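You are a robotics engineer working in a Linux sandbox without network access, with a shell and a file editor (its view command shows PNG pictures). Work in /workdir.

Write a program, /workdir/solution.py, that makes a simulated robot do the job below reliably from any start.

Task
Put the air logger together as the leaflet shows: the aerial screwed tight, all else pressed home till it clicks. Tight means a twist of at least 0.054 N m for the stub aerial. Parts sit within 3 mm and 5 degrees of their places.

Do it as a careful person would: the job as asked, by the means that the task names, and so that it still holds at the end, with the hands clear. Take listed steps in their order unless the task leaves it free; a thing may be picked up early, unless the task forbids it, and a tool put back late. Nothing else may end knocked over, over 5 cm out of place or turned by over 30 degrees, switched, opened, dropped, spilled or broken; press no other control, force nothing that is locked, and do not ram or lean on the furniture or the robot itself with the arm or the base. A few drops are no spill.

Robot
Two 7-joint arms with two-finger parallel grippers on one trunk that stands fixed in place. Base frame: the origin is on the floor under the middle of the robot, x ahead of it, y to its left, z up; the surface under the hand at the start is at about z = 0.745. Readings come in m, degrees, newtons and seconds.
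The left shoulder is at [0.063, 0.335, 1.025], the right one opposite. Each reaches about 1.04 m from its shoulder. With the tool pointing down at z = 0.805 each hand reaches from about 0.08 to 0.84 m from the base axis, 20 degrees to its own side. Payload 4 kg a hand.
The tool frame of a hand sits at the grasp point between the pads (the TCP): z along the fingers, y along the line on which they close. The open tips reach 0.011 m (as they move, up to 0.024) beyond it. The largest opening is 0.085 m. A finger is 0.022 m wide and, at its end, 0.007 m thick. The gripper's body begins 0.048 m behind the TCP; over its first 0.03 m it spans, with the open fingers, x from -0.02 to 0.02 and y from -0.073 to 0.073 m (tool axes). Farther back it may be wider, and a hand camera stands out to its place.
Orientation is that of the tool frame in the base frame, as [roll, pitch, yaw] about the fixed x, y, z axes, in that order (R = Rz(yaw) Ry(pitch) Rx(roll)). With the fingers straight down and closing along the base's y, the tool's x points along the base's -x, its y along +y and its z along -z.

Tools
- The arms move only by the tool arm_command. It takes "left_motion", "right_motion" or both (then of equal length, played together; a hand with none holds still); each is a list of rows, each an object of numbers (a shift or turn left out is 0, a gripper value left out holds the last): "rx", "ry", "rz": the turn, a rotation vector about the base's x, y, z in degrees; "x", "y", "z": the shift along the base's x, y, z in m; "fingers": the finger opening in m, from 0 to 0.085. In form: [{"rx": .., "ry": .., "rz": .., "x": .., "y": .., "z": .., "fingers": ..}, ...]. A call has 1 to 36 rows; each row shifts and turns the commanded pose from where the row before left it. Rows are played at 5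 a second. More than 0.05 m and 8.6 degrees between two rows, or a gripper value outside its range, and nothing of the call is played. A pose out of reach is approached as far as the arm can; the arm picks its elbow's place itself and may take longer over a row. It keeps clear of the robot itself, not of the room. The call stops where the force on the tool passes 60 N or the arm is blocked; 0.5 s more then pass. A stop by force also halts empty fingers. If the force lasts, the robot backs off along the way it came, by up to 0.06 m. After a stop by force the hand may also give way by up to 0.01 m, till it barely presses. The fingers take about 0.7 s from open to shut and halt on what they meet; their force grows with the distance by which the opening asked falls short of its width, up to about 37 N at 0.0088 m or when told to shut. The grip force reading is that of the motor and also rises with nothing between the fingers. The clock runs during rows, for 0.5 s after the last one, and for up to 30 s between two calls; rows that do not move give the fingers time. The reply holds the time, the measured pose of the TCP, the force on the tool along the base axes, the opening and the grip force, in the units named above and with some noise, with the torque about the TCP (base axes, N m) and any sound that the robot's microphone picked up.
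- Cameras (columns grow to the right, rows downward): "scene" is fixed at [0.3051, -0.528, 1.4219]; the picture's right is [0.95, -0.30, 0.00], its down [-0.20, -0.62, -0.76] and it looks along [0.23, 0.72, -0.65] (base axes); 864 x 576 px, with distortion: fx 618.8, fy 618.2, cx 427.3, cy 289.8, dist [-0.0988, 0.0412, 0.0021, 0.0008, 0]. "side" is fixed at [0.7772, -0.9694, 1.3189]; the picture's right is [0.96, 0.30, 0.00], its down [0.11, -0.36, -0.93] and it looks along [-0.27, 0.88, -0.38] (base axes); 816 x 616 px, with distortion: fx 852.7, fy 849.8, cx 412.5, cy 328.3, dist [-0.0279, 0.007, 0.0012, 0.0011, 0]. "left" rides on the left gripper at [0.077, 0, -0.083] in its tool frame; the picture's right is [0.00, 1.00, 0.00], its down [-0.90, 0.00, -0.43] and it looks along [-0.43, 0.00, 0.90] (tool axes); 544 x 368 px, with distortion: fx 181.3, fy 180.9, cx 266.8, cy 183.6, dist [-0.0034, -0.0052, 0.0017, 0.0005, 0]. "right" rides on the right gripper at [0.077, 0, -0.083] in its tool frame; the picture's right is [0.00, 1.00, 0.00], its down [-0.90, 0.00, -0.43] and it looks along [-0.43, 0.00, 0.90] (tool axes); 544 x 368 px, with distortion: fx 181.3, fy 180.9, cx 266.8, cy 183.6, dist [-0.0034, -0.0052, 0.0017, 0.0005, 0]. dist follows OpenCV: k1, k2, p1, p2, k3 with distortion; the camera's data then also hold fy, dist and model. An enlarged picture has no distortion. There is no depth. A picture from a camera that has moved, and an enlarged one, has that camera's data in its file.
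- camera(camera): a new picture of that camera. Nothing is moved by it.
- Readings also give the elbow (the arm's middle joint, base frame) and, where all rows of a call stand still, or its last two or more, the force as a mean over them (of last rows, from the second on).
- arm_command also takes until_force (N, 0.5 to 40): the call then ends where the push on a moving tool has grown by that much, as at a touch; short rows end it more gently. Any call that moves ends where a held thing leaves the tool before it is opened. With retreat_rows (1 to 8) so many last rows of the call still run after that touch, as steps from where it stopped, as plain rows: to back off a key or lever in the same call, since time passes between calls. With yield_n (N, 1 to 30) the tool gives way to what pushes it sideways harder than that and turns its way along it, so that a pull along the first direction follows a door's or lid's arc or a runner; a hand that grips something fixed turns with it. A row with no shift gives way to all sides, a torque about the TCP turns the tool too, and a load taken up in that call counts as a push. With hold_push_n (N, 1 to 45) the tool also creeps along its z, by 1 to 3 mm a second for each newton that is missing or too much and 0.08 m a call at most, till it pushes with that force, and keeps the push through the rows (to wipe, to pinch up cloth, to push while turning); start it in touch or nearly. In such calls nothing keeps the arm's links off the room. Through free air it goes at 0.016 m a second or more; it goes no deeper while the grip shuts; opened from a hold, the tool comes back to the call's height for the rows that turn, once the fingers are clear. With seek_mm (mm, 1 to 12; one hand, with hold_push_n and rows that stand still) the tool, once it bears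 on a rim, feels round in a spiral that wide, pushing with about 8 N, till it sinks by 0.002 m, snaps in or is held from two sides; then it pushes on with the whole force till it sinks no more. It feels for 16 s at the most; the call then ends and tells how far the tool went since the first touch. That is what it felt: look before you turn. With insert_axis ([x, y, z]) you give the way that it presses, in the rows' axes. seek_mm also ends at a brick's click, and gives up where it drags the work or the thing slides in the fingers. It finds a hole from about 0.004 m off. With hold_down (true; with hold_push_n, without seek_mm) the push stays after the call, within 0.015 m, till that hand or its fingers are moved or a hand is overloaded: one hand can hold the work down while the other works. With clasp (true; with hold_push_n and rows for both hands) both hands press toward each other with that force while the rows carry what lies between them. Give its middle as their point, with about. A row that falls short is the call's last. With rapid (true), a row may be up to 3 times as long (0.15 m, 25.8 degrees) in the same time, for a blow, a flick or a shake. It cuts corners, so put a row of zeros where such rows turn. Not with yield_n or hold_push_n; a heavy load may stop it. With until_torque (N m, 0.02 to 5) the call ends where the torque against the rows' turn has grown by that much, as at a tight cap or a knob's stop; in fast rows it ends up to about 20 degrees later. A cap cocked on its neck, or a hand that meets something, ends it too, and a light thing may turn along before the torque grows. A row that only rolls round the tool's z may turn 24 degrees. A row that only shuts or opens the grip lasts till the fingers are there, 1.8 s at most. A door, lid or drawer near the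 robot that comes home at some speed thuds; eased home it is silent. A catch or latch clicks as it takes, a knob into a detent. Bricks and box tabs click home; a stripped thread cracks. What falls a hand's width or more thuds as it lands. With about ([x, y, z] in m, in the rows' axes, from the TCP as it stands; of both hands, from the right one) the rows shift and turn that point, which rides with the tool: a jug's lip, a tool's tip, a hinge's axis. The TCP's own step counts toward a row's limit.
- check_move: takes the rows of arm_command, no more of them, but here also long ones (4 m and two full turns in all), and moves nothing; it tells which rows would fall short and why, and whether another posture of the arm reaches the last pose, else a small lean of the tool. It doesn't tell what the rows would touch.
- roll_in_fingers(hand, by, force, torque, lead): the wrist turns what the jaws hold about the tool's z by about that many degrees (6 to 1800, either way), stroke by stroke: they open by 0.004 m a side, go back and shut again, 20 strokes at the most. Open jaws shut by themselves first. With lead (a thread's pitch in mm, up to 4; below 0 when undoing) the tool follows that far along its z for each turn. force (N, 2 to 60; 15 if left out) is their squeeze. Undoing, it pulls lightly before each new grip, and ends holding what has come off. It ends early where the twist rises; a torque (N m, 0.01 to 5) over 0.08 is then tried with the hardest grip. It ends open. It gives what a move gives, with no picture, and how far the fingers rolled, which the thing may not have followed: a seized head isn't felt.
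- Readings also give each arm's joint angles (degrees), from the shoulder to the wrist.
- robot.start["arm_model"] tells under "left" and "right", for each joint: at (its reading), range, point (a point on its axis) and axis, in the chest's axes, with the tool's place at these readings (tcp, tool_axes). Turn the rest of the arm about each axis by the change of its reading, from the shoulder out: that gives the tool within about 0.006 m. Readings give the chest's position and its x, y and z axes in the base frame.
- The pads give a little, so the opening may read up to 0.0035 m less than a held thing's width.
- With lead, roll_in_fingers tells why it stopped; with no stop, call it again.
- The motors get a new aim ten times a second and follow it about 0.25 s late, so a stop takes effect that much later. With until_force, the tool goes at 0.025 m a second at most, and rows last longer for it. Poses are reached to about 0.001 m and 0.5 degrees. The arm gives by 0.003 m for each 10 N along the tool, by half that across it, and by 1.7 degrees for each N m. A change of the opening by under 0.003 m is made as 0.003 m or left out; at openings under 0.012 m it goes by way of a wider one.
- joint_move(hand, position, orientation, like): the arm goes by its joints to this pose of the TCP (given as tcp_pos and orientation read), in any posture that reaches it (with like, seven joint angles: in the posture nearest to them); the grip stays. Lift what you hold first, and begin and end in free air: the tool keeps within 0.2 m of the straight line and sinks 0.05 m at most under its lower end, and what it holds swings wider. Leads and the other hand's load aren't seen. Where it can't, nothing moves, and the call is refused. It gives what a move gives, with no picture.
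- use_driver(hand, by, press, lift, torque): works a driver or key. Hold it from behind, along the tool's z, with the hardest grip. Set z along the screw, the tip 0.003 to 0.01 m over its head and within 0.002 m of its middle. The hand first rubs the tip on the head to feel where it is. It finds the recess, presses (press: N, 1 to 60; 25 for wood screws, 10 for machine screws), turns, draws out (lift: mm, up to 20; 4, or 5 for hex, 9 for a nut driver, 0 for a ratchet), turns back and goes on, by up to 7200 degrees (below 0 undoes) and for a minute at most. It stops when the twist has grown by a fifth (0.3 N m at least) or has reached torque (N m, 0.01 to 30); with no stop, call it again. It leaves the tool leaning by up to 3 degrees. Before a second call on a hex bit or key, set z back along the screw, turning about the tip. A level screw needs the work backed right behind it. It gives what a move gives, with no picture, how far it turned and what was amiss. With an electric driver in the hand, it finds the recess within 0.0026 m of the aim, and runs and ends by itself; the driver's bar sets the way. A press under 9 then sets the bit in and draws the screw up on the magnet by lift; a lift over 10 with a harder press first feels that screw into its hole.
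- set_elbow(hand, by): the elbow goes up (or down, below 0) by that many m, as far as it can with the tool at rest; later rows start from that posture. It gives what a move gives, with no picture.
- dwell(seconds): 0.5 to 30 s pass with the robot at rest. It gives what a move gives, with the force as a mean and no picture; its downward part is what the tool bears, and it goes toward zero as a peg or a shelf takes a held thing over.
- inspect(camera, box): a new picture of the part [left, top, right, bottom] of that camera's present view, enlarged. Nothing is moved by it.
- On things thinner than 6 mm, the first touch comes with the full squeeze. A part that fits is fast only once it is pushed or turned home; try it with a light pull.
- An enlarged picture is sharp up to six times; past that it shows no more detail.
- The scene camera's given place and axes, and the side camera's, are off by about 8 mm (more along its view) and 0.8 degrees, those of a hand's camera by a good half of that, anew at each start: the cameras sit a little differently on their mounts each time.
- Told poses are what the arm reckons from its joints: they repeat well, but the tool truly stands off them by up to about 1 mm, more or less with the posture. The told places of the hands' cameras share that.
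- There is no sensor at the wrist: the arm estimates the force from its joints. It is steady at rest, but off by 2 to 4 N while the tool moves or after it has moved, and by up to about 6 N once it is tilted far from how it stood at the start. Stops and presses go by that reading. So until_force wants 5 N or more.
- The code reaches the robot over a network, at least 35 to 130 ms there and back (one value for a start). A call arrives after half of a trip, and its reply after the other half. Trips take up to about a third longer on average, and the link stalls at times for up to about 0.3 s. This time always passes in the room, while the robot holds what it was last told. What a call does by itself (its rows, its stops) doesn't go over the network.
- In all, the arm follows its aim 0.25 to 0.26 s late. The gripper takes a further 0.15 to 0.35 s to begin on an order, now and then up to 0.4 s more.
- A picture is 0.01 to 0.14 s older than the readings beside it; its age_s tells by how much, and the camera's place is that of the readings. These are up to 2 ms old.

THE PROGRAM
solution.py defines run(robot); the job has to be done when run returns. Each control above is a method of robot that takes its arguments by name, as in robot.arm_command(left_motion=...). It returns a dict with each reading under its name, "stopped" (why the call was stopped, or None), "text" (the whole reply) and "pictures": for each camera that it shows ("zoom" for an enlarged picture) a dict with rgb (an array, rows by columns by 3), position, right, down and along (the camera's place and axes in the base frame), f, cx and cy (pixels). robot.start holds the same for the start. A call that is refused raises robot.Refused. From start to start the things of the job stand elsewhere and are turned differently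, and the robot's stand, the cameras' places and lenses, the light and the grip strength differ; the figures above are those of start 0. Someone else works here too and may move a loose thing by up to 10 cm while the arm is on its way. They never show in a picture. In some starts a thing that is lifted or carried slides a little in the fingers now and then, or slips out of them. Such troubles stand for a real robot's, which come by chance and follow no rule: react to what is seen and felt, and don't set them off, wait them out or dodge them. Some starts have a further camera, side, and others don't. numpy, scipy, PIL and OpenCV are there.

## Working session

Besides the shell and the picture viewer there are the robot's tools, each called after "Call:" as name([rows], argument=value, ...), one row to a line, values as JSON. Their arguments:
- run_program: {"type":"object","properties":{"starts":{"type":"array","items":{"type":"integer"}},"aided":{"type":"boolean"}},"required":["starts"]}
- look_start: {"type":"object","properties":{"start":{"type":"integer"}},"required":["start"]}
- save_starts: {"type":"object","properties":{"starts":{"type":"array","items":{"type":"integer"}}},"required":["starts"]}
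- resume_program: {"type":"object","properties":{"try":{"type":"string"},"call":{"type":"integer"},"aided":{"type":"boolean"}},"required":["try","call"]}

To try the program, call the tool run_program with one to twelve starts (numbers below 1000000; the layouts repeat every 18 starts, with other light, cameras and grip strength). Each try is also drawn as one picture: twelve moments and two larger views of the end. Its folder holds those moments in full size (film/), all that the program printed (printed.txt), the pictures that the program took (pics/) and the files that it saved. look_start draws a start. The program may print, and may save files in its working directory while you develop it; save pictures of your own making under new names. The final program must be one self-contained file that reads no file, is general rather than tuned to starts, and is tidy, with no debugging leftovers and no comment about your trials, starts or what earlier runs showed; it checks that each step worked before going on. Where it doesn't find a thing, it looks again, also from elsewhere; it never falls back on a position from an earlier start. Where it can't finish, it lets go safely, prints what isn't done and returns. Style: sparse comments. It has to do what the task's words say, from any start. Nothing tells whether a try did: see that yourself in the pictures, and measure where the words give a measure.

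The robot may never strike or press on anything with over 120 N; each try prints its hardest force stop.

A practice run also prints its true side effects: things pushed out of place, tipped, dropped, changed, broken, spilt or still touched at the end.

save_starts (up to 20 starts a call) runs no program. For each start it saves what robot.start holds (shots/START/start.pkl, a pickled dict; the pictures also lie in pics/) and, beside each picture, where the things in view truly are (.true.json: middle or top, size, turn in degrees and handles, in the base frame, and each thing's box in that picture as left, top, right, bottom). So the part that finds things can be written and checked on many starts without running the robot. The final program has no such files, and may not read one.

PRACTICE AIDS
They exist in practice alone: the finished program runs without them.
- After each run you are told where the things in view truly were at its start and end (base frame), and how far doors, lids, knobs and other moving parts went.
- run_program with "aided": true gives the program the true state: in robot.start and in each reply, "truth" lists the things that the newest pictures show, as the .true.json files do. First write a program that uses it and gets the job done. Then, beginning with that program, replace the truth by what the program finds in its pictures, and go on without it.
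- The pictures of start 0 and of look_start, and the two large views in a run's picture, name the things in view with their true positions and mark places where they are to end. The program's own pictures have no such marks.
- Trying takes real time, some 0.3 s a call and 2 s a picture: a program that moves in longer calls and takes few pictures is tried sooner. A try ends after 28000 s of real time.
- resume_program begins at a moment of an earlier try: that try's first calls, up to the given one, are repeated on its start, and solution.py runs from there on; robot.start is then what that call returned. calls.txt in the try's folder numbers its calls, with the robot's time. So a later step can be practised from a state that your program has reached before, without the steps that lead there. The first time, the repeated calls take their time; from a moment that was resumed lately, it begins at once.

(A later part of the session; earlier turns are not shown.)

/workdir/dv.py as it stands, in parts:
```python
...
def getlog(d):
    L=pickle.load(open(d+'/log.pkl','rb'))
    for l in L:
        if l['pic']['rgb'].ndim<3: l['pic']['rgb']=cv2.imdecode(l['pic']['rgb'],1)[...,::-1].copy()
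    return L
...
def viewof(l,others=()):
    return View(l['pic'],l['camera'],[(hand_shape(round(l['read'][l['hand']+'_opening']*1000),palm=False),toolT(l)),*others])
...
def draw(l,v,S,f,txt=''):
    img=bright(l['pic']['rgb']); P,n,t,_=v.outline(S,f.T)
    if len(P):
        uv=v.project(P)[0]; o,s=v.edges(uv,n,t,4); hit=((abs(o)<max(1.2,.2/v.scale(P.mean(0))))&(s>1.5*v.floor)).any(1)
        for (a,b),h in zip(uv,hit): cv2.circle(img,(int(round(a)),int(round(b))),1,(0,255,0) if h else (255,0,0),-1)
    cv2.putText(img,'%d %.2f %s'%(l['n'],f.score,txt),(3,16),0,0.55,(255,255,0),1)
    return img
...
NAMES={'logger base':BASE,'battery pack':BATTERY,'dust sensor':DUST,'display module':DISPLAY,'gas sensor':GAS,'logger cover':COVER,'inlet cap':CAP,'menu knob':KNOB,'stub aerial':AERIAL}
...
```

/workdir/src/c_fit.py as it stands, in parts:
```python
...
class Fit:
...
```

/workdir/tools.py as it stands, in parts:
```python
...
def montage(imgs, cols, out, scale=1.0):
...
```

```bash
cd /workdir; grep -B7 -A2 -E 'left the tool' runs/019_start[24]/trace.txt | cut -c16-300; echo; grep -vE 'survey|discover' runs/019_start4/trace.txt | sed -n 1,70p | cut -c1-250
```

```text
/trace.txt-recheck battery 0.99 [404.2  360.7  745.     0.    -0.    65.19] [ 0.32 -0.32  0.05] true-est [-1.2   0.3  -0.42] tilt 0
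/trace.txt-  [34] 81s fetch/pick l [403.7 360.7 795.6] [180.0, 0.0, 65.0] o=56.4 F=[-0.9, -1.3, 1.1]    
/trace.txt-recheck battery 1.0 [404.5  360.59 745.     0.    -0.    65.23] [ 0.02 -0.31  0.04] true-est [-1.5   0.41 -0.43] tilt 0
/trace.txt-  [36] 83s fetch/pick l [404.2 360.3 774.3] [180.0, 0.0, 65.0] o=56.4 F=[-1.2, -0.9, 1.2] {'until_force': 12}   
/trace.txt-  [37] 85s pick/fingers l [404.2 360.4 774.6] [179.9, 0.1, 65.4] o=42.0 F=[-0.3, -1.1, 4.1]    
/trace.txt-grip 0.99 [ 0.38 -0.73 -0.02  0.03 -0.03  0.03] true-est [-0.82  0.44 -0.42] tilt 0
/trace.txt-  [39] 86s fetch/pick l [404.9 360.9 794.5] [179.9, 0.0, 65.3] o=40.8 F=[-0.7, -1.5, -1.1]    
/trace.txt:  [40] 87s pick/rise l [405.  360.7 802.3] [179.9, 0.0, 65.3] o=15.2 F=[-0.5, -0.9, -1.1]   STOP stopped in row 1 (left hand): the held thing left the tool; the commanded pose is now the measured one 
/trace.txt-PRINT battery: it slipped out of the fingers
/trace.txt-  [41] 88s back_off/fingers l [404.9 360.7 802.3] [179.9, 0.0, 65.3] o=23.1 F=[-0.4, -1.0, -1.0]    

/trace.txt-  [38] 96s pick/fingers l [393.  378.2 773.9] [179.8, -0.2, -131.9] o=41.8 F=[-0.5, 1.8, 1.0]    
/trace.txt-grip 1.0 [ 0.94 -0.41  0.32 -0.18 -0.29  0.06] true-est [0.16 0.39 0.58] tilt 0
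/trace.txt-  [40] 98s fetch/pick l [393.4 378.3 794.8] [179.8, -0.1, -131.9] o=41.8 F=[0.7, 1.6, -2.4]    
/trace.txt-  [41] 99s pick/rise l [393.2 378.1 883.5] [179.9, -0.1, -132.0] o=41.8 F=[0.4, 2.0, -3.2]    
/trace.txt-  [42] 104s fit/travel l [608.7 -44.9 883.5] [179.8, -0.2, -86.6] o=41.8 F=[0.9, 1.9, -2.1]  q=[ 39  58  16  43 -14  80  58]  
/trace.txt-recheck base 0.83 [612.87 -99.13 745.    -0.    -0.   -86.29] [-0.1   0.16 -0.06] true-est [0.13 0.13 0.5 ] tilt 0
/trace.txt-regauge (0.0, [-0.0, 0.0, 0.0, 0.0]) (0.0, [-0.0, 0.0, 0.0, 0.0]) (0.0, [-0.0, 0.0, 0.0, 0.0]) (0.0, [-0.0, 0.0, 0.0, 0.0]) true-est [   1.39    0.51 -101.53] tilt 0
/trace.txt:  [45] 106s put_down/rise l [608.8 -45.  886.1] [179.9, -0.3, -86.2] o=0.0 F=[0.7, 1.9, -2.2]   STOP stopped in row 1 (left hand): the held thing left the tool; the commanded pose is now the measured one 
/trace.txt-PRINT battery: it slipped out of the fingers
/trace.txt-  [46] 107s back_off/fingers l [608.9 -44.9 886.2] [179.9, -0.3, -86.2] o=8.1 F=[0.6, 1.9, -2.2]    

  [1] 7s use/travel r [ 240.  -389.8 1060.1] [-179.8, -0.1, 0.0] o=85.3 F=[0.7, 0.1, -1.8]  q=[-46 -17 -18 117  -6  80  30]  
  [12] 38s calibrate/travel l [591.1 -80.5 960.5] [179.9, 0.1, -157.8] o=85.3 F=[-0.9, 1.7, 0.4]  q=[ 41  58  16  28 -14  95 124]  
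calib view 0.87 [ 617.45 -101.26  746.05   -0.18   -0.32  -86.22]
  [14] 43s calibrate/travel l [607.  -93.4 889.6] [180.0, 0.1, -78.1] o=85.3 F=[0.6, 0.9, 0.1]  q=[ 42  64  21  28 -18  89  46]  
calib view 0.87 [615.52 -95.32 745.53  -0.05  -0.27 -86.24]
  [16] 49s calibrate/travel l [591.  -80.8 960.1] [-180.0, 0.0, 1.9] o=85.3 F=[0.0, 2.3, -0.8]  q=[ 42  58  21  28 -18  95 -34]  
calib view 0.8 [609.06 -95.72 745.6   -0.18  -0.11 -86.16]
  [18] 54s calibrate/travel l [607.2 -94.1 890. ] [-179.8, 0.0, 81.7] o=85.3 F=[1.4, 2.5, -1.8]  q=[  42   64   21   28  -19   90 -114]  
calib view 0.78 [ 608.58 -102.13  745.05   -0.5    -0.04  -86.22]
calib [ 3.14 -2.99 -0.93  0.08  0.09  0.08] [612.72 -99.24 745.    -0.01  -0.01 -86.23] 0.16403764260764547
plan left (4.645341311407225, 180)
  [33] 91s pick/travel l [393.1 378.  894.1] [180.0, 0.0, -131.8] o=85.3 F=[0.9, 2.5, -1.4]  q=[  5  16  17 120  -7  45 148]  
recheck battery 1.0 [393.49 378.22 745.     0.    -0.    48.06] [0.29 0.19 0.16] true-est [ 0.51  0.78 -0.42] tilt 0
  [35] 93s fetch/pick l [393.1 378.1 795.8] [179.8, -0.2, -131.9] o=56.4 F=[0.2, 2.4, 1.5]    
recheck battery 1.0 [393.31 378.47 745.     0.    -0.    48.12] [0.07 0.29 0.06] true-est [ 0.69  0.53 -0.42] tilt 0
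  [37] 95s fetch/pick l [392.9 378.1 773.6] [179.8, -0.2, -131.9] o=56.4 F=[-0.5, 1.8, 1.2] {'until_force': 12}   
  [38] 96s pick/fingers l [393.  378.2 773.9] [179.8, -0.2, -131.9] o=41.8 F=[-0.5, 1.8, 1.0]    
grip 1.0 [ 0.94 -0.41  0.32 -0.18 -0.29  0.06] true-est [0.16 0.39 0.58] tilt 0
  [40] 98s fetch/pick l [393.4 378.3 794.8] [179.8, -0.1, -131.9] o=41.8 F=[0.7, 1.6, -2.4]    
  [41] 99s pick/rise l [393.2 378.1 883.5] [179.9, -0.1, -132.0] o=41.8 F=[0.4, 2.0, -3.2]    
  [42] 104s fit/travel l [608.7 -44.9 883.5] [179.8, -0.2, -86.6] o=41.8 F=[0.9, 1.9, -2.1]  q=[ 39  58  16  43 -14  80  58]  
recheck base 0.83 [612.87 -99.13 745.    -0.    -0.   -86.29] [-0.1   0.16 -0.06] true-est [0.13 0.13 0.5 ] tilt 0
regauge (0.0, [-0.0, 0.0, 0.0, 0.0]) (0.0, [-0.0, 0.0, 0.0, 0.0]) (0.0, [-0.0, 0.0, 0.0, 0.0]) (0.0, [-0.0, 0.0, 0.0, 0.0]) true-est [   1.39    0.51 -101.53] tilt 0
  [45] 106s put_down/rise l [608.8 -45.  886.1] [179.9, -0.3, -86.2] o=0.0 F=[0.7, 1.9, -2.2]   STOP stopped in row 1 (left hand): the held thing left the tool; the commanded pose is now the measured one 
PRINT battery: it slipped out of the fingers
  [46] 107s back_off/fingers l [608.9 -44.9 886.2] [179.9, -0.3, -86.2] o=8.1 F=[0.6, 1.9, -2.2]    
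  [47] 108s back_off/rise l [608.6 -44.6 894.7] [179.8, -0.3, -86.2] o=8.1 F=[0.6, 2.1, -1.5]    
PRINT battery: not found: battery
  [88] 162s back_off/fingers l [ 595.1  -10.7 1039.8] [180.0, 0.0, 25.2] o=16.1 F=[-0.5, 2.1, -1.6]    
PRINT battery: not found: battery
  [129] 214s back_off/fingers l [ 594.9  -11.3 1039.7] [-179.8, -0.1, 24.8] o=23.9 F=[-0.7, 2.0, 0.9]    
PRINT battery: not found: battery
  [170] 267s back_off/fingers l [ 595.1  -11.3 1040.1] [179.9, -0.2, 25.1] o=31.9 F=[-0.3, 1.6, -2.2]    
PRINT battery: not found: battery
  [211] 320s back_off/fingers l [ 595.1  -10.8 1039.8] [-179.8, -0.1, 24.9] o=40.0 F=[-2.5, 1.3, -2.5]    
PRINT battery: not found: battery
  [252] 373s back_off/fingers l [ 595.2  -11.  1040.1] [179.9, -0.1, 25.2] o=48.0 F=[-2.1, 0.7, -0.5]    
PRINT battery: not found: battery
PRINT Not fitted: battery, dust sensor, display, gas sensor, cover, inlet cap, menu knob, aerial
PRINT real 605 cpu 66 pictures 166
```

```bash
cd /workdir; grep -n "DONE cover" runs/019_start6/trace.txt; awk '/DONE cover/{f=1} f' runs/019_start6/trace.txt | head -90 | cut -c1-250
```

```text
181:DONE cover ['snap'] 0.96 height [0.01 0.03 0.16] seat err [0. 0. 0.] tilt 0
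DONE cover ['snap'] 0.96 height [0.01 0.03 0.16] seat err [0. 0. 0.] tilt 0
closer right 0 15 0.21084169880236914
  [163] 251s use/rise l [569.4 142.8 895.4] [179.9, 0.0, -91.0] o=66.5 F=[0.8, 0.6, 0.2]    
  [164] 255s use/travel l [ 239.8  390.1 1060.3] [179.7, 0.2, 0.0] o=66.5 F=[0.3, -0.5, 0.6]  q=[ 10 -18  20 118   6  80   7]  
  [165] 264s calibrate/travel r [549.  126.2 960.2] [180.0, 0.1, -76.7] o=85.1 F=[0.2, 1.1, 2.8]  q=[  39   59  -20   28   17   94 -125]  
calib view 0.94 [565.5  136.   744.54  -0.34  -0.67 -90.66]
  [167] 269s calibrate/travel r [566.2 142.1 890.2] [-179.9, -0.1, 3.2] o=85.1 F=[-0.1, 1.2, 0.2]  q=[ 39  65 -21  28  19  89 -45]  
calib view 0.98 [574.32 141.   743.9    0.19  -0.34 -90.56]
  [169] 276s calibrate/travel r [551.7 127.6 960.3] [-180.0, -0.1, 83.1] o=85.1 F=[-0.5, 0.8, -0.1]  q=[ 39  60 -20  27  17  95  35]  
calib view 0.98 [571.51 151.11 744.58   0.54   0.15 -90.61]
  [171] 282s calibrate/travel r [566.8 142.4 889.3] [-179.8, -0.1, 163.2] o=85.1 F=[0.6, 2.3, 0.8]  q=[ 39  66 -20  26  18  90 115]  
calib view 0.98 [561.53 149.28 743.97  -0.34   0.1  -90.63]
calib [-3.41  5.16  1.98 -0.36 -0.03  0.15] [567.16 144.07 745.    -0.02  -0.02 -90.76] 0.06947182340373058
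  [173] 284s pick/rise r [564.2 140.3 895.4] [-179.8, -0.1, 163.1] o=85.1 F=[0.9, 2.0, -1.5]    
  [174] 291s pick/travel r [ 604.4 -151.2  896.3] [179.9, -0.2, 12.3] o=85.1 F=[1.2, 1.1, 1.3]  q=[  8  45 -20  71  16  67 -16]  
recheck inlet cap 0.9 [ 602.51 -149.53  745.     -0.      0.     -0.39] [-2.06  1.34  2.19] true-est [ 1.49 -0.47  0.  ] tilt 0
  [176] 293s bring_closer/pick r [ 602.6 -149.6  796.2] [179.9, 0.2, 14.5] o=40.7 F=[0.6, 2.4, -0.4]    
recheck inlet cap 0.81 [ 603.14 -149.36  745.     -0.     -0.     -3.65] [ 0.62  0.17 -3.26] true-est [ 0.86 -0.64  0.  ] tilt 0
  [178] 295s bring_closer/pick r [ 602.8 -149.4  776.1] [179.9, 0.1, 11.3] o=40.7 F=[1.0, 0.8, 1.9] {'until_force': 12}   
  [179] 296s pick/fingers r [ 602.8 -149.4  776. ] [179.9, 0.1, 11.3] o=26.5 F=[1.2, 0.9, 1.8]    
grip 0.85 [ 2.29 -0.38  0.    0.3  -0.1  -0.28] true-est [ 0.95 -0.38  1.01] tilt 1
  [181] 297s bring_closer/pick r [ 602.7 -149.1  796.2] [180.0, 0.1, 11.2] o=26.5 F=[1.8, 0.6, 0.6]    
  [182] 299s pick/rise r [ 602.6 -149.7  886.3] [180.0, 0.2, 11.2] o=26.5 F=[1.4, 2.3, 2.4]    
  [183] 301s put_down/rise r [ 602.9 -149.3  894.9] [-180.0, 0.1, 11.3] o=26.5 F=[0.7, 1.9, 1.6]    
  [184] 303s put_down/travel r [457.3   0.8 886.8] [179.7, 0.1, 15.2] o=26.5 F=[0.6, 0.5, 2.1]  q=[ 28  38 -19  85  14  59 -36]  
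  [185] 304s bring_closer/put_down r [457.3   0.4 787.5] [179.7, 0.2, 15.1] o=26.5 F=[0.3, 1.2, 1.8]    
  [186] 306s put_down/lower r [458.1   0.3 775.8] [179.7, 0.2, 15.1] o=26.5 F=[0.6, 1.3, 3.1] {'until_force': 7}  STOP stopped in row 8 (right hand): the force on the tool changed by as much as was asked; the commanded pose now l 
  [187] 307s let_go/fingers r [458.1   0.3 775.7] [179.7, 0.2, 15.1] o=40.0 F=[0.9, 1.6, 2.5]    
  [188] 309s put_down/let_go r [457.7   0.8 815.4] [179.7, 0.1, 15.1] o=40.0 F=[0.4, 2.2, 2.2]    
plan left (0.1766975505508564, 315)
  [189] 310s use/rise r [458.    1.  895.5] [179.7, 0.1, 15.1] o=40.0 F=[0.1, 0.4, 0.8]    
  [190] 314s use/travel r [ 240.1 -389.8 1060.2] [179.9, -0.1, 0.2] o=40.0 F=[2.6, 0.9, -0.5]  q=[-46 -17 -18 117  -5  80  30]  
  [191] 317s pick/travel l [460.1  -0.7 895.7] [179.8, 0.0, -45.2] o=66.5 F=[0.4, 0.6, 1.2]  q=[ 51  37  19  85 -13  61  16]  
recheck inlet cap 0.97 [459.1    0.25 745.     0.     0.    -0.04] [-0.9   0.25 -0.04] true-est [-0.1   0.75  0.  ] tilt 0
  [193] 319s fetch/pick l [459.1   0.9 796.6] [179.8, 0.0, -45.1] o=41.2 F=[0.8, -0.6, 0.7]    
recheck inlet cap 0.96 [459.11   0.6  745.    -0.    -0.    -0.27] [ 0.01  0.35 -0.23] true-est [-0.11  0.4   0.  ] tilt 0
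  [195] 321s fetch/pick l [459.1   0.8 776.2] [179.8, 0.0, -45.1] o=41.2 F=[0.8, -0.5, 0.8] {'until_force': 12}   
  [196] 322s pick/fingers l [459.    0.8 776.2] [179.8, 0.0, -45.1] o=26.5 F=[0.7, -0.6, 1.1]    
grip 0.79 [ 0.14  0.25  0.35  0.26 -0.29  0.16] true-est [-0.69  0.21  1.  ] tilt 1
  [198] 323s fetch/pick l [459.2   1.1 796.7] [179.8, -0.1, -45.1] o=26.5 F=[0.4, -0.2, 0.8]    
  [199] 324s pick/rise l [458.5   1.4 885.7] [179.8, 0.0, -45.2] o=26.5 F=[0.8, -0.9, -0.5]    
  [200] 328s fit/travel l [567.5 161.7 885.7] [179.8, 0.0, -90.7] o=26.5 F=[0.9, -0.8, -0.3]  q=[ 28  39  16  82 -12  61  82]  
recheck base 0.99 [569.27 143.94 745.    -0.    -0.   -91.16] [ 0.1  2.1 -0.4] true-est [-1.27  0.06  0.5 ] tilt 0
regauge (0.78, [-0.02, -0.02, -0.01, 0.0]) (0.76, [-0.01, -0.02, -0.07, 0.0]) (0.9, [-1.11, 0.05, 1.49, -1.86]) (0.78, [-0.02, -0.02, -0.01, 0.0]) true-est [-0.96 -0.94  0.25] tilt 1
  [203] 331s fit/land l [569.5 161.8 817.5] [179.5, 0.1, -91.1] o=26.5 F=[1.0, 1.0, 0.1]    
recheck base 0.96 [569.03 144.15 745.    -0.    -0.   -91.14] [-0.2  -0.24  0.01] true-est [-1.03 -0.15  0.5 ] tilt 0
regauge (0.78, [0.01, -0.02, 0.01, 0.0]) (0.82, [-0.0, 0.02, 0.09, 0.0]) (0.92, [-1.13, 0.11, 1.79, -3.11]) (0.92, [-1.13, 0.11, 1.79, -3.11]) true-est [-0.97 -2.31  2.45] tilt 1
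  [206] 333s land/settle l [569.4 161.7 814.3] [179.5, -3.0, -91.2] o=26.5 F=[0.7, 0.1, 0.5]    
before [ 0.27 -0.09  8.2 ]
  [207] 334s land/lower l [570.3 161.6 809.9] [179.5, -3.0, -91.1] o=26.5 F=[1.2, 0.4, 1.9] {'until_force': 7}  STOP stopped in row 4 (left hand): the force on the tool changed by as much as was asked; the commanded pose now li 
touch [0.35 0.81 3.8 ]  
  [208] 337s land/lower l [569.9 163.1 806.6] [179.7, -3.1, -91.1] o=26.5 F=[0.6, 0.9, 4.3] {'until_force': 28}  STOP stopped in row 11 (left hand): the force on the tool changed by as much as was asked; the commanded pose now l 
pushed [-1.08  0.5   0.5 ]   
  [209] 338s fit/land l [569.9 163.  806.8] [179.8, -3.2, -91.1] o=26.5 F=[1.3, -0.1, 1.9]    
regauge (0.33, [0.0, -0.12, 0.0, 0.0]) (0.36, [0.0, -0.38, 0.42, 0.0]) (0.76, [-1.2, -0.01, -0.38, 8.68]) (0.76, [-1.2, -0.01, -0.38, 8.68]) true-est [-0.89 -2.21  3.2 ] tilt 16
  [211] 339s let_go/fingers l [569.9 163.1 806.7] [179.8, -3.2, -91.1] o=35.2 F=[1.2, -0.4, 1.3]    
  [212] 341s fit/let_go l [570.1 165.4 846.5] [179.8, -3.2, -91.1] o=35.2 F=[-0.4, -0.5, -0.5]    
recheck base 0.91 [569.24 143.99 745.    -0.    -0.   -91.13] [0.15 0.22 0.01] true-est [-1.24  0.01  0.5 ] tilt 0
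DONE inlet cap [] 0.53 height [0.   0.33 1.05] seat err [ 0.99  0.7  -1.4 ] tilt 16
PRINT inlet cap: it is not on its seat
  [215] 342s back_off/fingers l [570.  165.4 846.1] [179.8, -3.2, -91.1] o=43.2 F=[-0.4, -0.4, -0.6]    
  [216] 343s back_off/rise l [569.9 165.3 895.4] [179.8, -3.2, -91.1] o=43.2 F=[0.6, -0.1, 0.7]    
  [217] 349s survey/travel l [ 379.9  250.1 1040. ] [-180.0, 0.0, -0.1] o=43.2 F=[0.9, -0.1, 0.8]  q=[ 36   4  24 104  -2  72 -12]  
  [219] 351s survey/travel l [ 570.3  249.9 1039.9] [-179.9, 0.1, 0.1] o=43.2 F=[1.1, -0.6, 0.9]  q=[ 20  30  20  69 -10  83  -1]  
  [221] 353s survey/travel l [ 569.9   -0.2 1039.2] [-179.9, 0.0, 0.2] o=43.2 F=[1.9, -0.7, 0.0]  q=[ 40  45  21  42 -14  95 -26]  
  [223] 356s survey/travel l [ 379.8    0.5 1040.5] [-179.8, -0.1, -0.1] o=43.2 F=[1.4, -0.5, 1.7]  q=[ 60  22  21  82  -8  78 -39]  
  [225] 359s discover/travel l [ 570.2    0.  1039.9] [-180.0, -0.1, -0.1] o=43.2 F=[0.8, -0.8, 0.4]  q=[ 40  45  20  42 -14  95 -26]  
discover inlet cap [790.  46.] 0.56 [793.87  56.07 745.     0.    -0.    -0.72]
  [227] 361s discover/travel l [ 569.4  250.  1040.2] [-180.0, -0.1, -0.1] o=43.2 F=[0.7, 0.0, -0.1]  q=[ 20  29  20  70 -10  83  -1]  
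discover inlet cap [790.  46.] 0.63 [794.46  32.1  745.    -0.    -0.    -4.28]
  [229] 364s discover/travel l [ 569.8   -0.2 1040.1] [-179.8, 0.0, 0.0] o=43.2 F=[1.7, -0.1, 0.7]  q=[ 40  45  20  42 -14  95 -26]  
discover inlet cap [790.  26.] 0.4 [795.05  55.81 745.    -0.     0.    -0.21]
discover inlet cap [786.  66.] 0.56 [793.81  55.99 745.     0.    -0.    -0.43]
  [232] 366s discover/travel l [ 569.5  250.  1040.4] [-179.9, 0.0, 0.0] o=43.2 F=[2.5, 0.4, -0.2]  q=[ 20  30  20  69 -10  83  -1]  
discover inlet cap [786.  66.] 0.28 [794.02  35.05 745.     0.    -0.    -0.03]
  [234] 369s survey/travel l [ 334.8  272.1 1040.2] [179.9, 0.0, -24.9] o=43.2 F=[2.6, -0.3, 1.3]  q=[ 26  -3  14 111   1  72  12]  
  [236] 371s survey/travel l [ 525.1  272.9 1039.8] [-179.9, 0.1, -24.9] o=43.2 F=[0.8, -0.7, 1.7]  q=[20 23 20 80 -8 79 25]  
  [238] 373s survey/travel l [ 525.2   22.  1039.4] [-179.9, 0.0, -24.8] o=43.2 F=[1.2, -0.3, 0.5]  q=[ 44  36  21  58 -12  88  -1]  
  [240] 376s survey/travel l [ 334.7   22.9 1040.3] [180.0, -0.2, -24.7] o=43.2 F=[0.9, 0.9, 0.6]  q=[ 62  15  18  91  -5  75 -18]  
  [242] 378s discover/travel l [ 525.    22.6 1039.9] [-179.9, 0.0, -24.7] o=43.2 F=[1.3, -0.5, 0.4]  q=[ 43  36  20  59 -12  87  -1]  
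discover inlet cap [794.  60.] 0.0 [775.07  67.09 745.     0.     0.     0.26]
discover inlet cap [834. 216.] 0.15 [838.78 216.57 745.     0.    -0.    -0.77]
  [245] 381s survey/travel l [ 414.8  233.  1040.3] [-180.0, 0.0, 25.0] o=43.2 F=[0.9, -0.5, 1.1]  q=[ 33   9  21  98  -3  73 -36]  
  [247] 384s survey/travel l [ 605.   232.2 1039.7] [179.9, -0.2, 24.8] o=43.2 F=[-0.3, 0.5, 0.7]  q=[ 19  35  18  60 -10  86 -28]  
  [249] 386s survey/travel l [ 594.7  -11.4 1040.1] [-179.8, 0.0, 25.0] o=43.2 F=[1.2, -0.5, 0.2]  q=[ 37  51  18  29 -14 102 -53]  
  [251] 389s survey/travel l [ 414.5  -18.  1040.8] [179.8, 0.0, 25.1] o=43.2 F=[1.9, -0.4, 0.3]  q=[ 56  27  20  74  -9  81 -62]  
  [253] 392s discover/travel l [ 594.5  -10.8 1039.9] [180.0, 0.1, 25.1] o=43.2 F=[0.4, 0.1, -0.1]  q=[ 37  51  18  30 -14 101 -53]  
discover inlet cap [786.  44.] 0.49 [792.69  53.78 745.     0.     0.    -1.25]
  [255] 395s discover/travel l [ 605.   232.5 1040.5] [179.8, 0.0, 25.0] o=43.2 F=[1.5, -0.5, 0.1]  q=[ 19  35  18  60 -11  87 -28]  
discover inlet cap [786.  44.] 0.28 [780.01  29.51 745.     0.    -0.     2.66]
```

```bash
cd /workdir; cat > exp/t16.py <<'EOF'
import sys; sys.path.insert(0,'/workdir')
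from dv import *
L=getlog('runs/'+sys.argv[1]); ims=[]; part=NAMES[sys.argv[2]]
for l in L:
    if l['n'] in map(int,sys.argv[3:]):
        f=l['fits'][0]; ims.append(draw(l,viewof(l),part.shape,Fit(f['T'],f['score'])))
montage(ims,3,'pics/m.png',0.95)
EOF
python exp/t16.py 019_start6 'inlet cap' 194 197 202 205 210 214
```

```text
(no output)
```

View /workdir/pics/m.png

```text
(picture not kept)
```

```bash
cd /workdir; for s in 2 7; do grep -E '^(before|touch|pushed|DONE|PRINT|roll|grip|regauge|closer)' runs/019_start$s/trace.txt | cut -c1-200 | sed 's/-0\.0,/0,/g; s/0\.0,/0,/g'; done | awk '!/^regauge/ || ++n%2==0'
```

```text
grip 0.99 [ 0.38 -0.73 -0.02  0.03 -0.03  0.03] true-est [-0.82  0.44 -0.42] tilt 0
PRINT battery: it slipped out of the fingers
grip 0.99 [ 0.24 -0.75  0.2  -0.08  0.05  0.03] true-est [-0.81  0.12  0.58] tilt 0
regauge (0.99, [0, -0.01, 0, -0.0]) (0.99, [0.01, -0.01, 0, -0.0]) (0.99, [0.08, -0.01, 0.04, -1.2]) (0.99, [0, -0.01, 0, -0.0]) true-est [-1.73  0.13 -0.55] tilt 0
before [0.01 0.04 4.83]
touch [-0.06 -0.27  1.63]  
pushed [-0.46  0.18  0.63]   snap
DONE battery ['snap'] 1.0 height [-0.03 -0.14  0.52] seat err [-0.33  0.22  0.4 ] tilt 0
grip 0.97 [ 0.16 -0.71  0.38 -0.09  0.07 -0.04] true-est [-0.55  0.4  -0.05] tilt 0
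regauge (0.73, [0.01, 0.02, 0.01, 0.0]) (0.73, [-0.01, 0.01, 0.09, 0.0]) (0.74, [-0.27, 0.03, 0.38, 0.12]) (0.73, [0.01, 0.02, 0.01, 0.0]) true-est [-1.37  0.44  0.13] tilt 0
before [ 0.45 -0.07  4.75]
touch [-0.1  -0.13  1.95]  
pushed [0.2  0.36 0.65]   snap
DONE dust sensor ['snap'] 0.78 height [-0.01 -0.27  0.32] seat err [-0.11  0.11  0.4 ] tilt 0
grip 0.96 [ 0.02 -0.79  0.71 -0.14  0.25  0.05] true-est [-0.84  0.95  0.4 ] tilt 0
regauge (0.95, [0, 0, 0, 0.01]) (0.95, [-0.01, 0, 0.02, 0.01]) (0.9, [-0.01, 0.01, 0.26, -1.36]) (0.95, [0, 0, 0, 0.01]) true-est [ 0.11  0.55 -0.48] tilt 0
before [ 0.13 -0.09  4.99]
touch [-0.06 -0.21  3.39]  
before [ 0.06 -0.16  5.09]
touch [ 0.26 -0.14  3.59]  
regauge (0.96, [0, 0, 0, 0.01]) (0.96, [0, 0, 0.02, 0.01]) (0.91, [-0.01, 0.01, 0.28, -1.37]) (0.96, [0, 0, 0, 0.01]) true-est [-0.2  -0.01 -0.02] tilt 0
before [-0.75  0.3   5.49]
touch [0.08 0.09 1.59]  
pushed [0.35 0.42 0.79]   snap
DONE display ['snap'] 0.92 height [0.01 0.17 0.49] seat err [0.09 0.31 0.4 ] tilt 0
grip 0.95 [-0.14 -0.76  0.45 -0.18  0.05  2.45] true-est [ 0.26  0.78 -0.05] tilt 0
regauge (0.93, [-0.01, 0, -0.01, 0.0]) (0.92, [0, 0, -0.03, 0.0]) (0.93, [0.07, 0, -0.09, 0.38]) (0.93, [-0.01, 0, -0.01, 0.0]) true-est [0.31 0.05 0.04] tilt 0
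before [0.23 0.22 5.11]
touch [-0.08 -0.52  1.51]  
pushed [-0.03 -0.16 -0.69]   snap
DONE gas sensor ['snap'] 0.83 height [0.   0.31 0.2 ] seat err [ 0.46 -0.49  0.4 ] tilt 0
grip 1.0 [-0.86  0.64  0.5   0.15  0.09  0.01] true-est [ 0.13  0.41 -0.  ] tilt 0
regauge (0.88, [0, -0.02, 0, 0.0]) (0.88, [0, -0.02, 0.08, 0.0]) (0.88, [0.03, -0.03, 0.11, 0.07]) (0.88, [0, -0.02, 0, 0.0]) true-est [ 0.2  -0.    0.26] tilt 0
before [ 0.12  0.58 41.79]
touch [ 0.4  -0.03  1.89]  
pushed [0.56 0.76 0.7 ]   snap
DONE cover ['snap'] 0.97 height [-0.01 -0.02  0.29] seat err [0. 0. 0.] tilt 0
grip 0.75 [-0.34 -0.64  0.4  -0.12  0.06  3.27] true-est [0.33 0.6  1.  ] tilt 1
regauge (0.92, [-0.01, -0.02, 0, -0.0]) (0.93, [0, -0.01, -0.03, -0.0]) (0.92, [-0.06, -0.02, 0.12, -0.56]) (0.92, [-0.01, -0.02, 0, -0.0]) true-est [-0.85  0.56  0.2 ] tilt 1
before [-0.32 -0.35  7.4 ]
touch [-0.18 -0.18  0.3 ]  snap
pushed [ 0.22 -0.13  0.1 ]  snap 
DONE inlet cap ['snap'] 0.97 height [-0.01 -0.07  0.11] seat err [-0.11 -0.21  0.6 ] tilt 0
grip 0.7 [-0.61 -0.41  0.4  -0.   -0.17 -1.11] true-est [ 0.05 -0.04  1.25] tilt 0
regauge (0.09, [0, 0.52, 0, -0.0]) (0.98, [0, -0.01, -1.67, -0.0]) (0.98, [-0.12, 0, -1.52, -0.3]) (0.98, [0, -0.01, -1.67, -0.0]) true-est [-0.36 -0.38  0.69] tilt 1
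before [ 0.37  0.72 12.95]
touch [0.33 0.21 8.75]  
before [ 0.04 -0.19 13.25]
touch [0.43 0.   8.35]  
regauge (0.96, [0, -0.01, 0, -0.0]) (0.96, [0, -0.01, 0, -0.0]) (0.94, [-0.39, 0, 0.46, 1.58]) (0.96, [0, -0.01, 0, -0.0]) true-est [-0.03 -0.8   0.78] tilt 1
before [-0.99  0.83 13.05]
touch [-0.09  0.43  8.85]  
before [ 0.47  0.28 13.55]
touch [0.28 0.15 8.45]  
regauge (0.98, [0, 0, 0, -0.0]) (0.98, [0, 0, 0, -0.0]) (0.98, [-0.23, 0, 0.28, 0.73]) (0.98, [0, 0, 0, -0.0]) true-est [-0.43 -0.51  0.28] tilt 1
before [-0.24  0.87 13.15]
touch [0.02 0.39 0.95]  
pushed [ 0.21  0.72 -0.65]   snap
DONE menu knob ['snap'] 0.78 height [ 0.    0.29 -0.27] seat err [ 0.56 -0.16  0.  ] tilt 0
grip 0.84 [ 0.54 -0.58  0.29 -0.1  -0.21 -0.13] true-est [0.55 0.66 0.1 ] tilt 0
regauge (0.64, [0, -0.03, 0, -0.0]) (0.64, [0, -0.03, -0.07, -0.0]) (0.6, [-0.24, 0, 0.49, -0.41]) (0.64, [0, -0.03, 0, -0.0]) true-est [-0.34 -0.15 -0.56] tilt 0
before [ 0.18 -0.13  7.99]
touch [-0.05  0.01  4.5 ]  
roll the twist at the wrist rose to the torque asked for
DONE aerial [] 0.78 height [-0.51 -0.36  1.22] seat err [-0.41 -0.2   0.  ] tilt 0
PRINT The logger is assembled.
PRINT real 860 cpu 47 pictures 108
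PRINT battery: the battery is not where it was
grip 1.0 [-0.4  -0.52  0.06  0.08  0.08  0.04] true-est [ 0.32 -0.01 -0.42] tilt 0
regauge (1.0, [0, 0, 0.01, 0.0]) (1.0, [-0.02, 0, 0.07, 0.0]) (1.0, [-0.16, 0, 0.11, 1.03]) (1.0, [0, 0, 0.01, 0.0]) true-est [ 0.79 -0.17  0.01] tilt 0
before [ 0.1  -0.09  4.85]
touch [-0.16  0.23  1.15]  
pushed [-0.54 -0.71 -0.15]   snap
DONE battery ['snap'] 0.98 height [-0.02 -0.33  0.2 ] seat err [0.44 0.09 0.4 ] tilt 0
grip 0.98 [-0.   -0.46 -0.91  0.    0.06  0.05] true-est [-0.58  0.52 -0.05] tilt 0
regauge (0.98, [0, 0.01, 0, 0.0]) (0.98, [-0.01, 0.01, 0.02, 0.0]) (0.98, [-0.08, 0.01, 0.1, 0.06]) (0.98, [0, 0.01, 0, 0.0]) true-est [-0.47  0.02 -0.03] tilt 0
before [-0.1  -0.22  5.06]
touch [ 0.25 -0.27  1.06]  
pushed [-0.11 -0.44 -0.14]   snap
DONE dust sensor ['snap'] 0.98 height [-0.   -0.07  0.12] seat err [0.11 0.18 0.4 ] tilt 0
grip 0.92 [ 0.18 -0.41  0.19 -0.02 -0.01 -0.06] true-est [0.11 0.24 0.4 ] tilt 0
regauge (0.92, [-0.01, -0.04, 0, 0.0]) (0.91, [-0.01, -0.04, -0.02, 0.0]) (0.87, [-0.27, 0.02, 0.46, 0.2]) (0.92, [-0.01, -0.04, 0, 0.0]) true-est [-0.56 -0.33 -0.36] tilt 0
before [-0.31  0.11  5.09]
touch [-0.18  0.06  1.19]  
pushed [-0.54 -0.12  0.19]   snap
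DONE display ['snap'] 0.98 height [0.   0.06 0.08] seat err [-0.08  0.68  0.4 ] tilt 0
grip 0.97 [-1.    0.02 -0.48  0.08  0.11  0.49] true-est [-0.05 -0.28 -0.05] tilt 0
regauge (0.84, [0, -0.01, 0, 0.0]) (0.84, [0, -0.01, 0.01, 0.0]) (0.85, [0.02, -0.01, -0.02, 0.12]) (0.84, [0, -0.01, 0, 0.0]) true-est [-0.3  -0.21 -0.05] tilt 0
before [ 0.07 -0.26  4.98]
touch [0.4  0.67 0.88]  
pushed [ 1.37  0.31 -2.31]   snap
DONE gas sensor ['snap'] 0.8 height [-0.    0.23  0.07] seat err [0.22 0.37 0.4 ] tilt 0
grip 0.97 [ 0.46  0.36 -0.16 -0.04 -0.14  0.  ] true-est [-0.46 -0.11 -0.  ] tilt 0
regauge (0.93, [0, 0.01, 0, 0.0]) (0.93, [0, 0, -0.05, 0.0]) (0.93, [0.02, 0.01, -0.04, 0.13]) (0.93, [0, 0.01, 0, 0.0]) true-est [-0.38 -0.35 -0.18] tilt 0
before [-0.14 -0.74 42.09]
touch [-0.17  0.25  0.99]  
pushed [-0.17  0.25 -0.21]   snap
DONE cover ['snap'] 0.98 height [-0.01  0.    0.16] seat err [-0.  0.  0.] tilt 0
grip 0.76 [-0.06 -0.53 -0.28 -0.22 -0.06 -0.15] true-est [ 0.17  0.45 -0.  ] tilt 0
regauge (0.55, [0.01, -0.05, 0.01, 0.0]) (0.53, [0, -0.04, 0.13, 0.0]) (0.56, [-0.37, -0.01, 0.72, -0.06]) (0.55, [0.01, -0.05, 0.01, 0.0]) true-est [0.09 0.05 0.34] tilt 0
before [-0.41 -0.52  7.78]
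touch [-0.06 -0.21 -0.22]  snap
pushed [ 0.09  0.05 -0.22]  snap 
DONE inlet cap ['snap'] 0.83 height [ 0.   -0.17  0.02] seat err [0.11 0.18 0.6 ] tilt 0
closer left 20 330 0.08216064075806268
PRINT menu knob: the menu knob is not where it was
closer left 20 330 0.1281047570000131
grip 0.55 [-1.08  0.09 -0.02  0.33 -0.02 -0.22] true-est [0.5  0.36 1.25] tilt 0
grip 0.82 [-0.14 -0.44  0.02 -0.08 -0.05 -1.7 ] true-est [ 0.17 -0.32  0.25] tilt 0
regauge (0.88, [0, 0, 0, -0.0]) (0.86, [-0.01, 0.01, 0.02, -0.0]) (0.93, [-0.49, 0.05, 0.59, -0.34]) (0.88, [0, 0, 0, -0.0]) true-est [-0.47 -0.41  0.71] tilt 0
before [-0.28 -0.07 13.18]
touch [0.26 0.19 0.68]  
pushed [ 0.04  0.33 -0.52]   snap
DONE menu knob ['snap'] 0.93 height [-0.    0.01 -0.27] seat err [-0.45 -0.71  0.  ] tilt 0
grip 1.0 [-0.27 -0.46 -1.12 -0.22  0.04 -0.18] true-est [ 0.38 -0.25  0.1 ] tilt 0
regauge (0.23, [0, 0.31, 0, 0.0]) (1.0, [0, 0.06, 1.05, 0.0]) (1.0, [1.04, -0.07, -0.21, -1.3]) (1.0, [0, 0.06, 1.05, 0.0]) true-est [-0.16  0.39  0.01] tilt 0
before [-0.28 -0.08  7.72]
touch [0.15 0.61 3.72]  
roll the twist at the wrist rose to the torque asked for
DONE aerial [] 0.84 height [-0.03 -0.05  0.44] seat err [-0.24  0.15  0.  ] tilt 0
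PRINT The logger is assembled.
PRINT real 851 cpu 40 pictures 104
```

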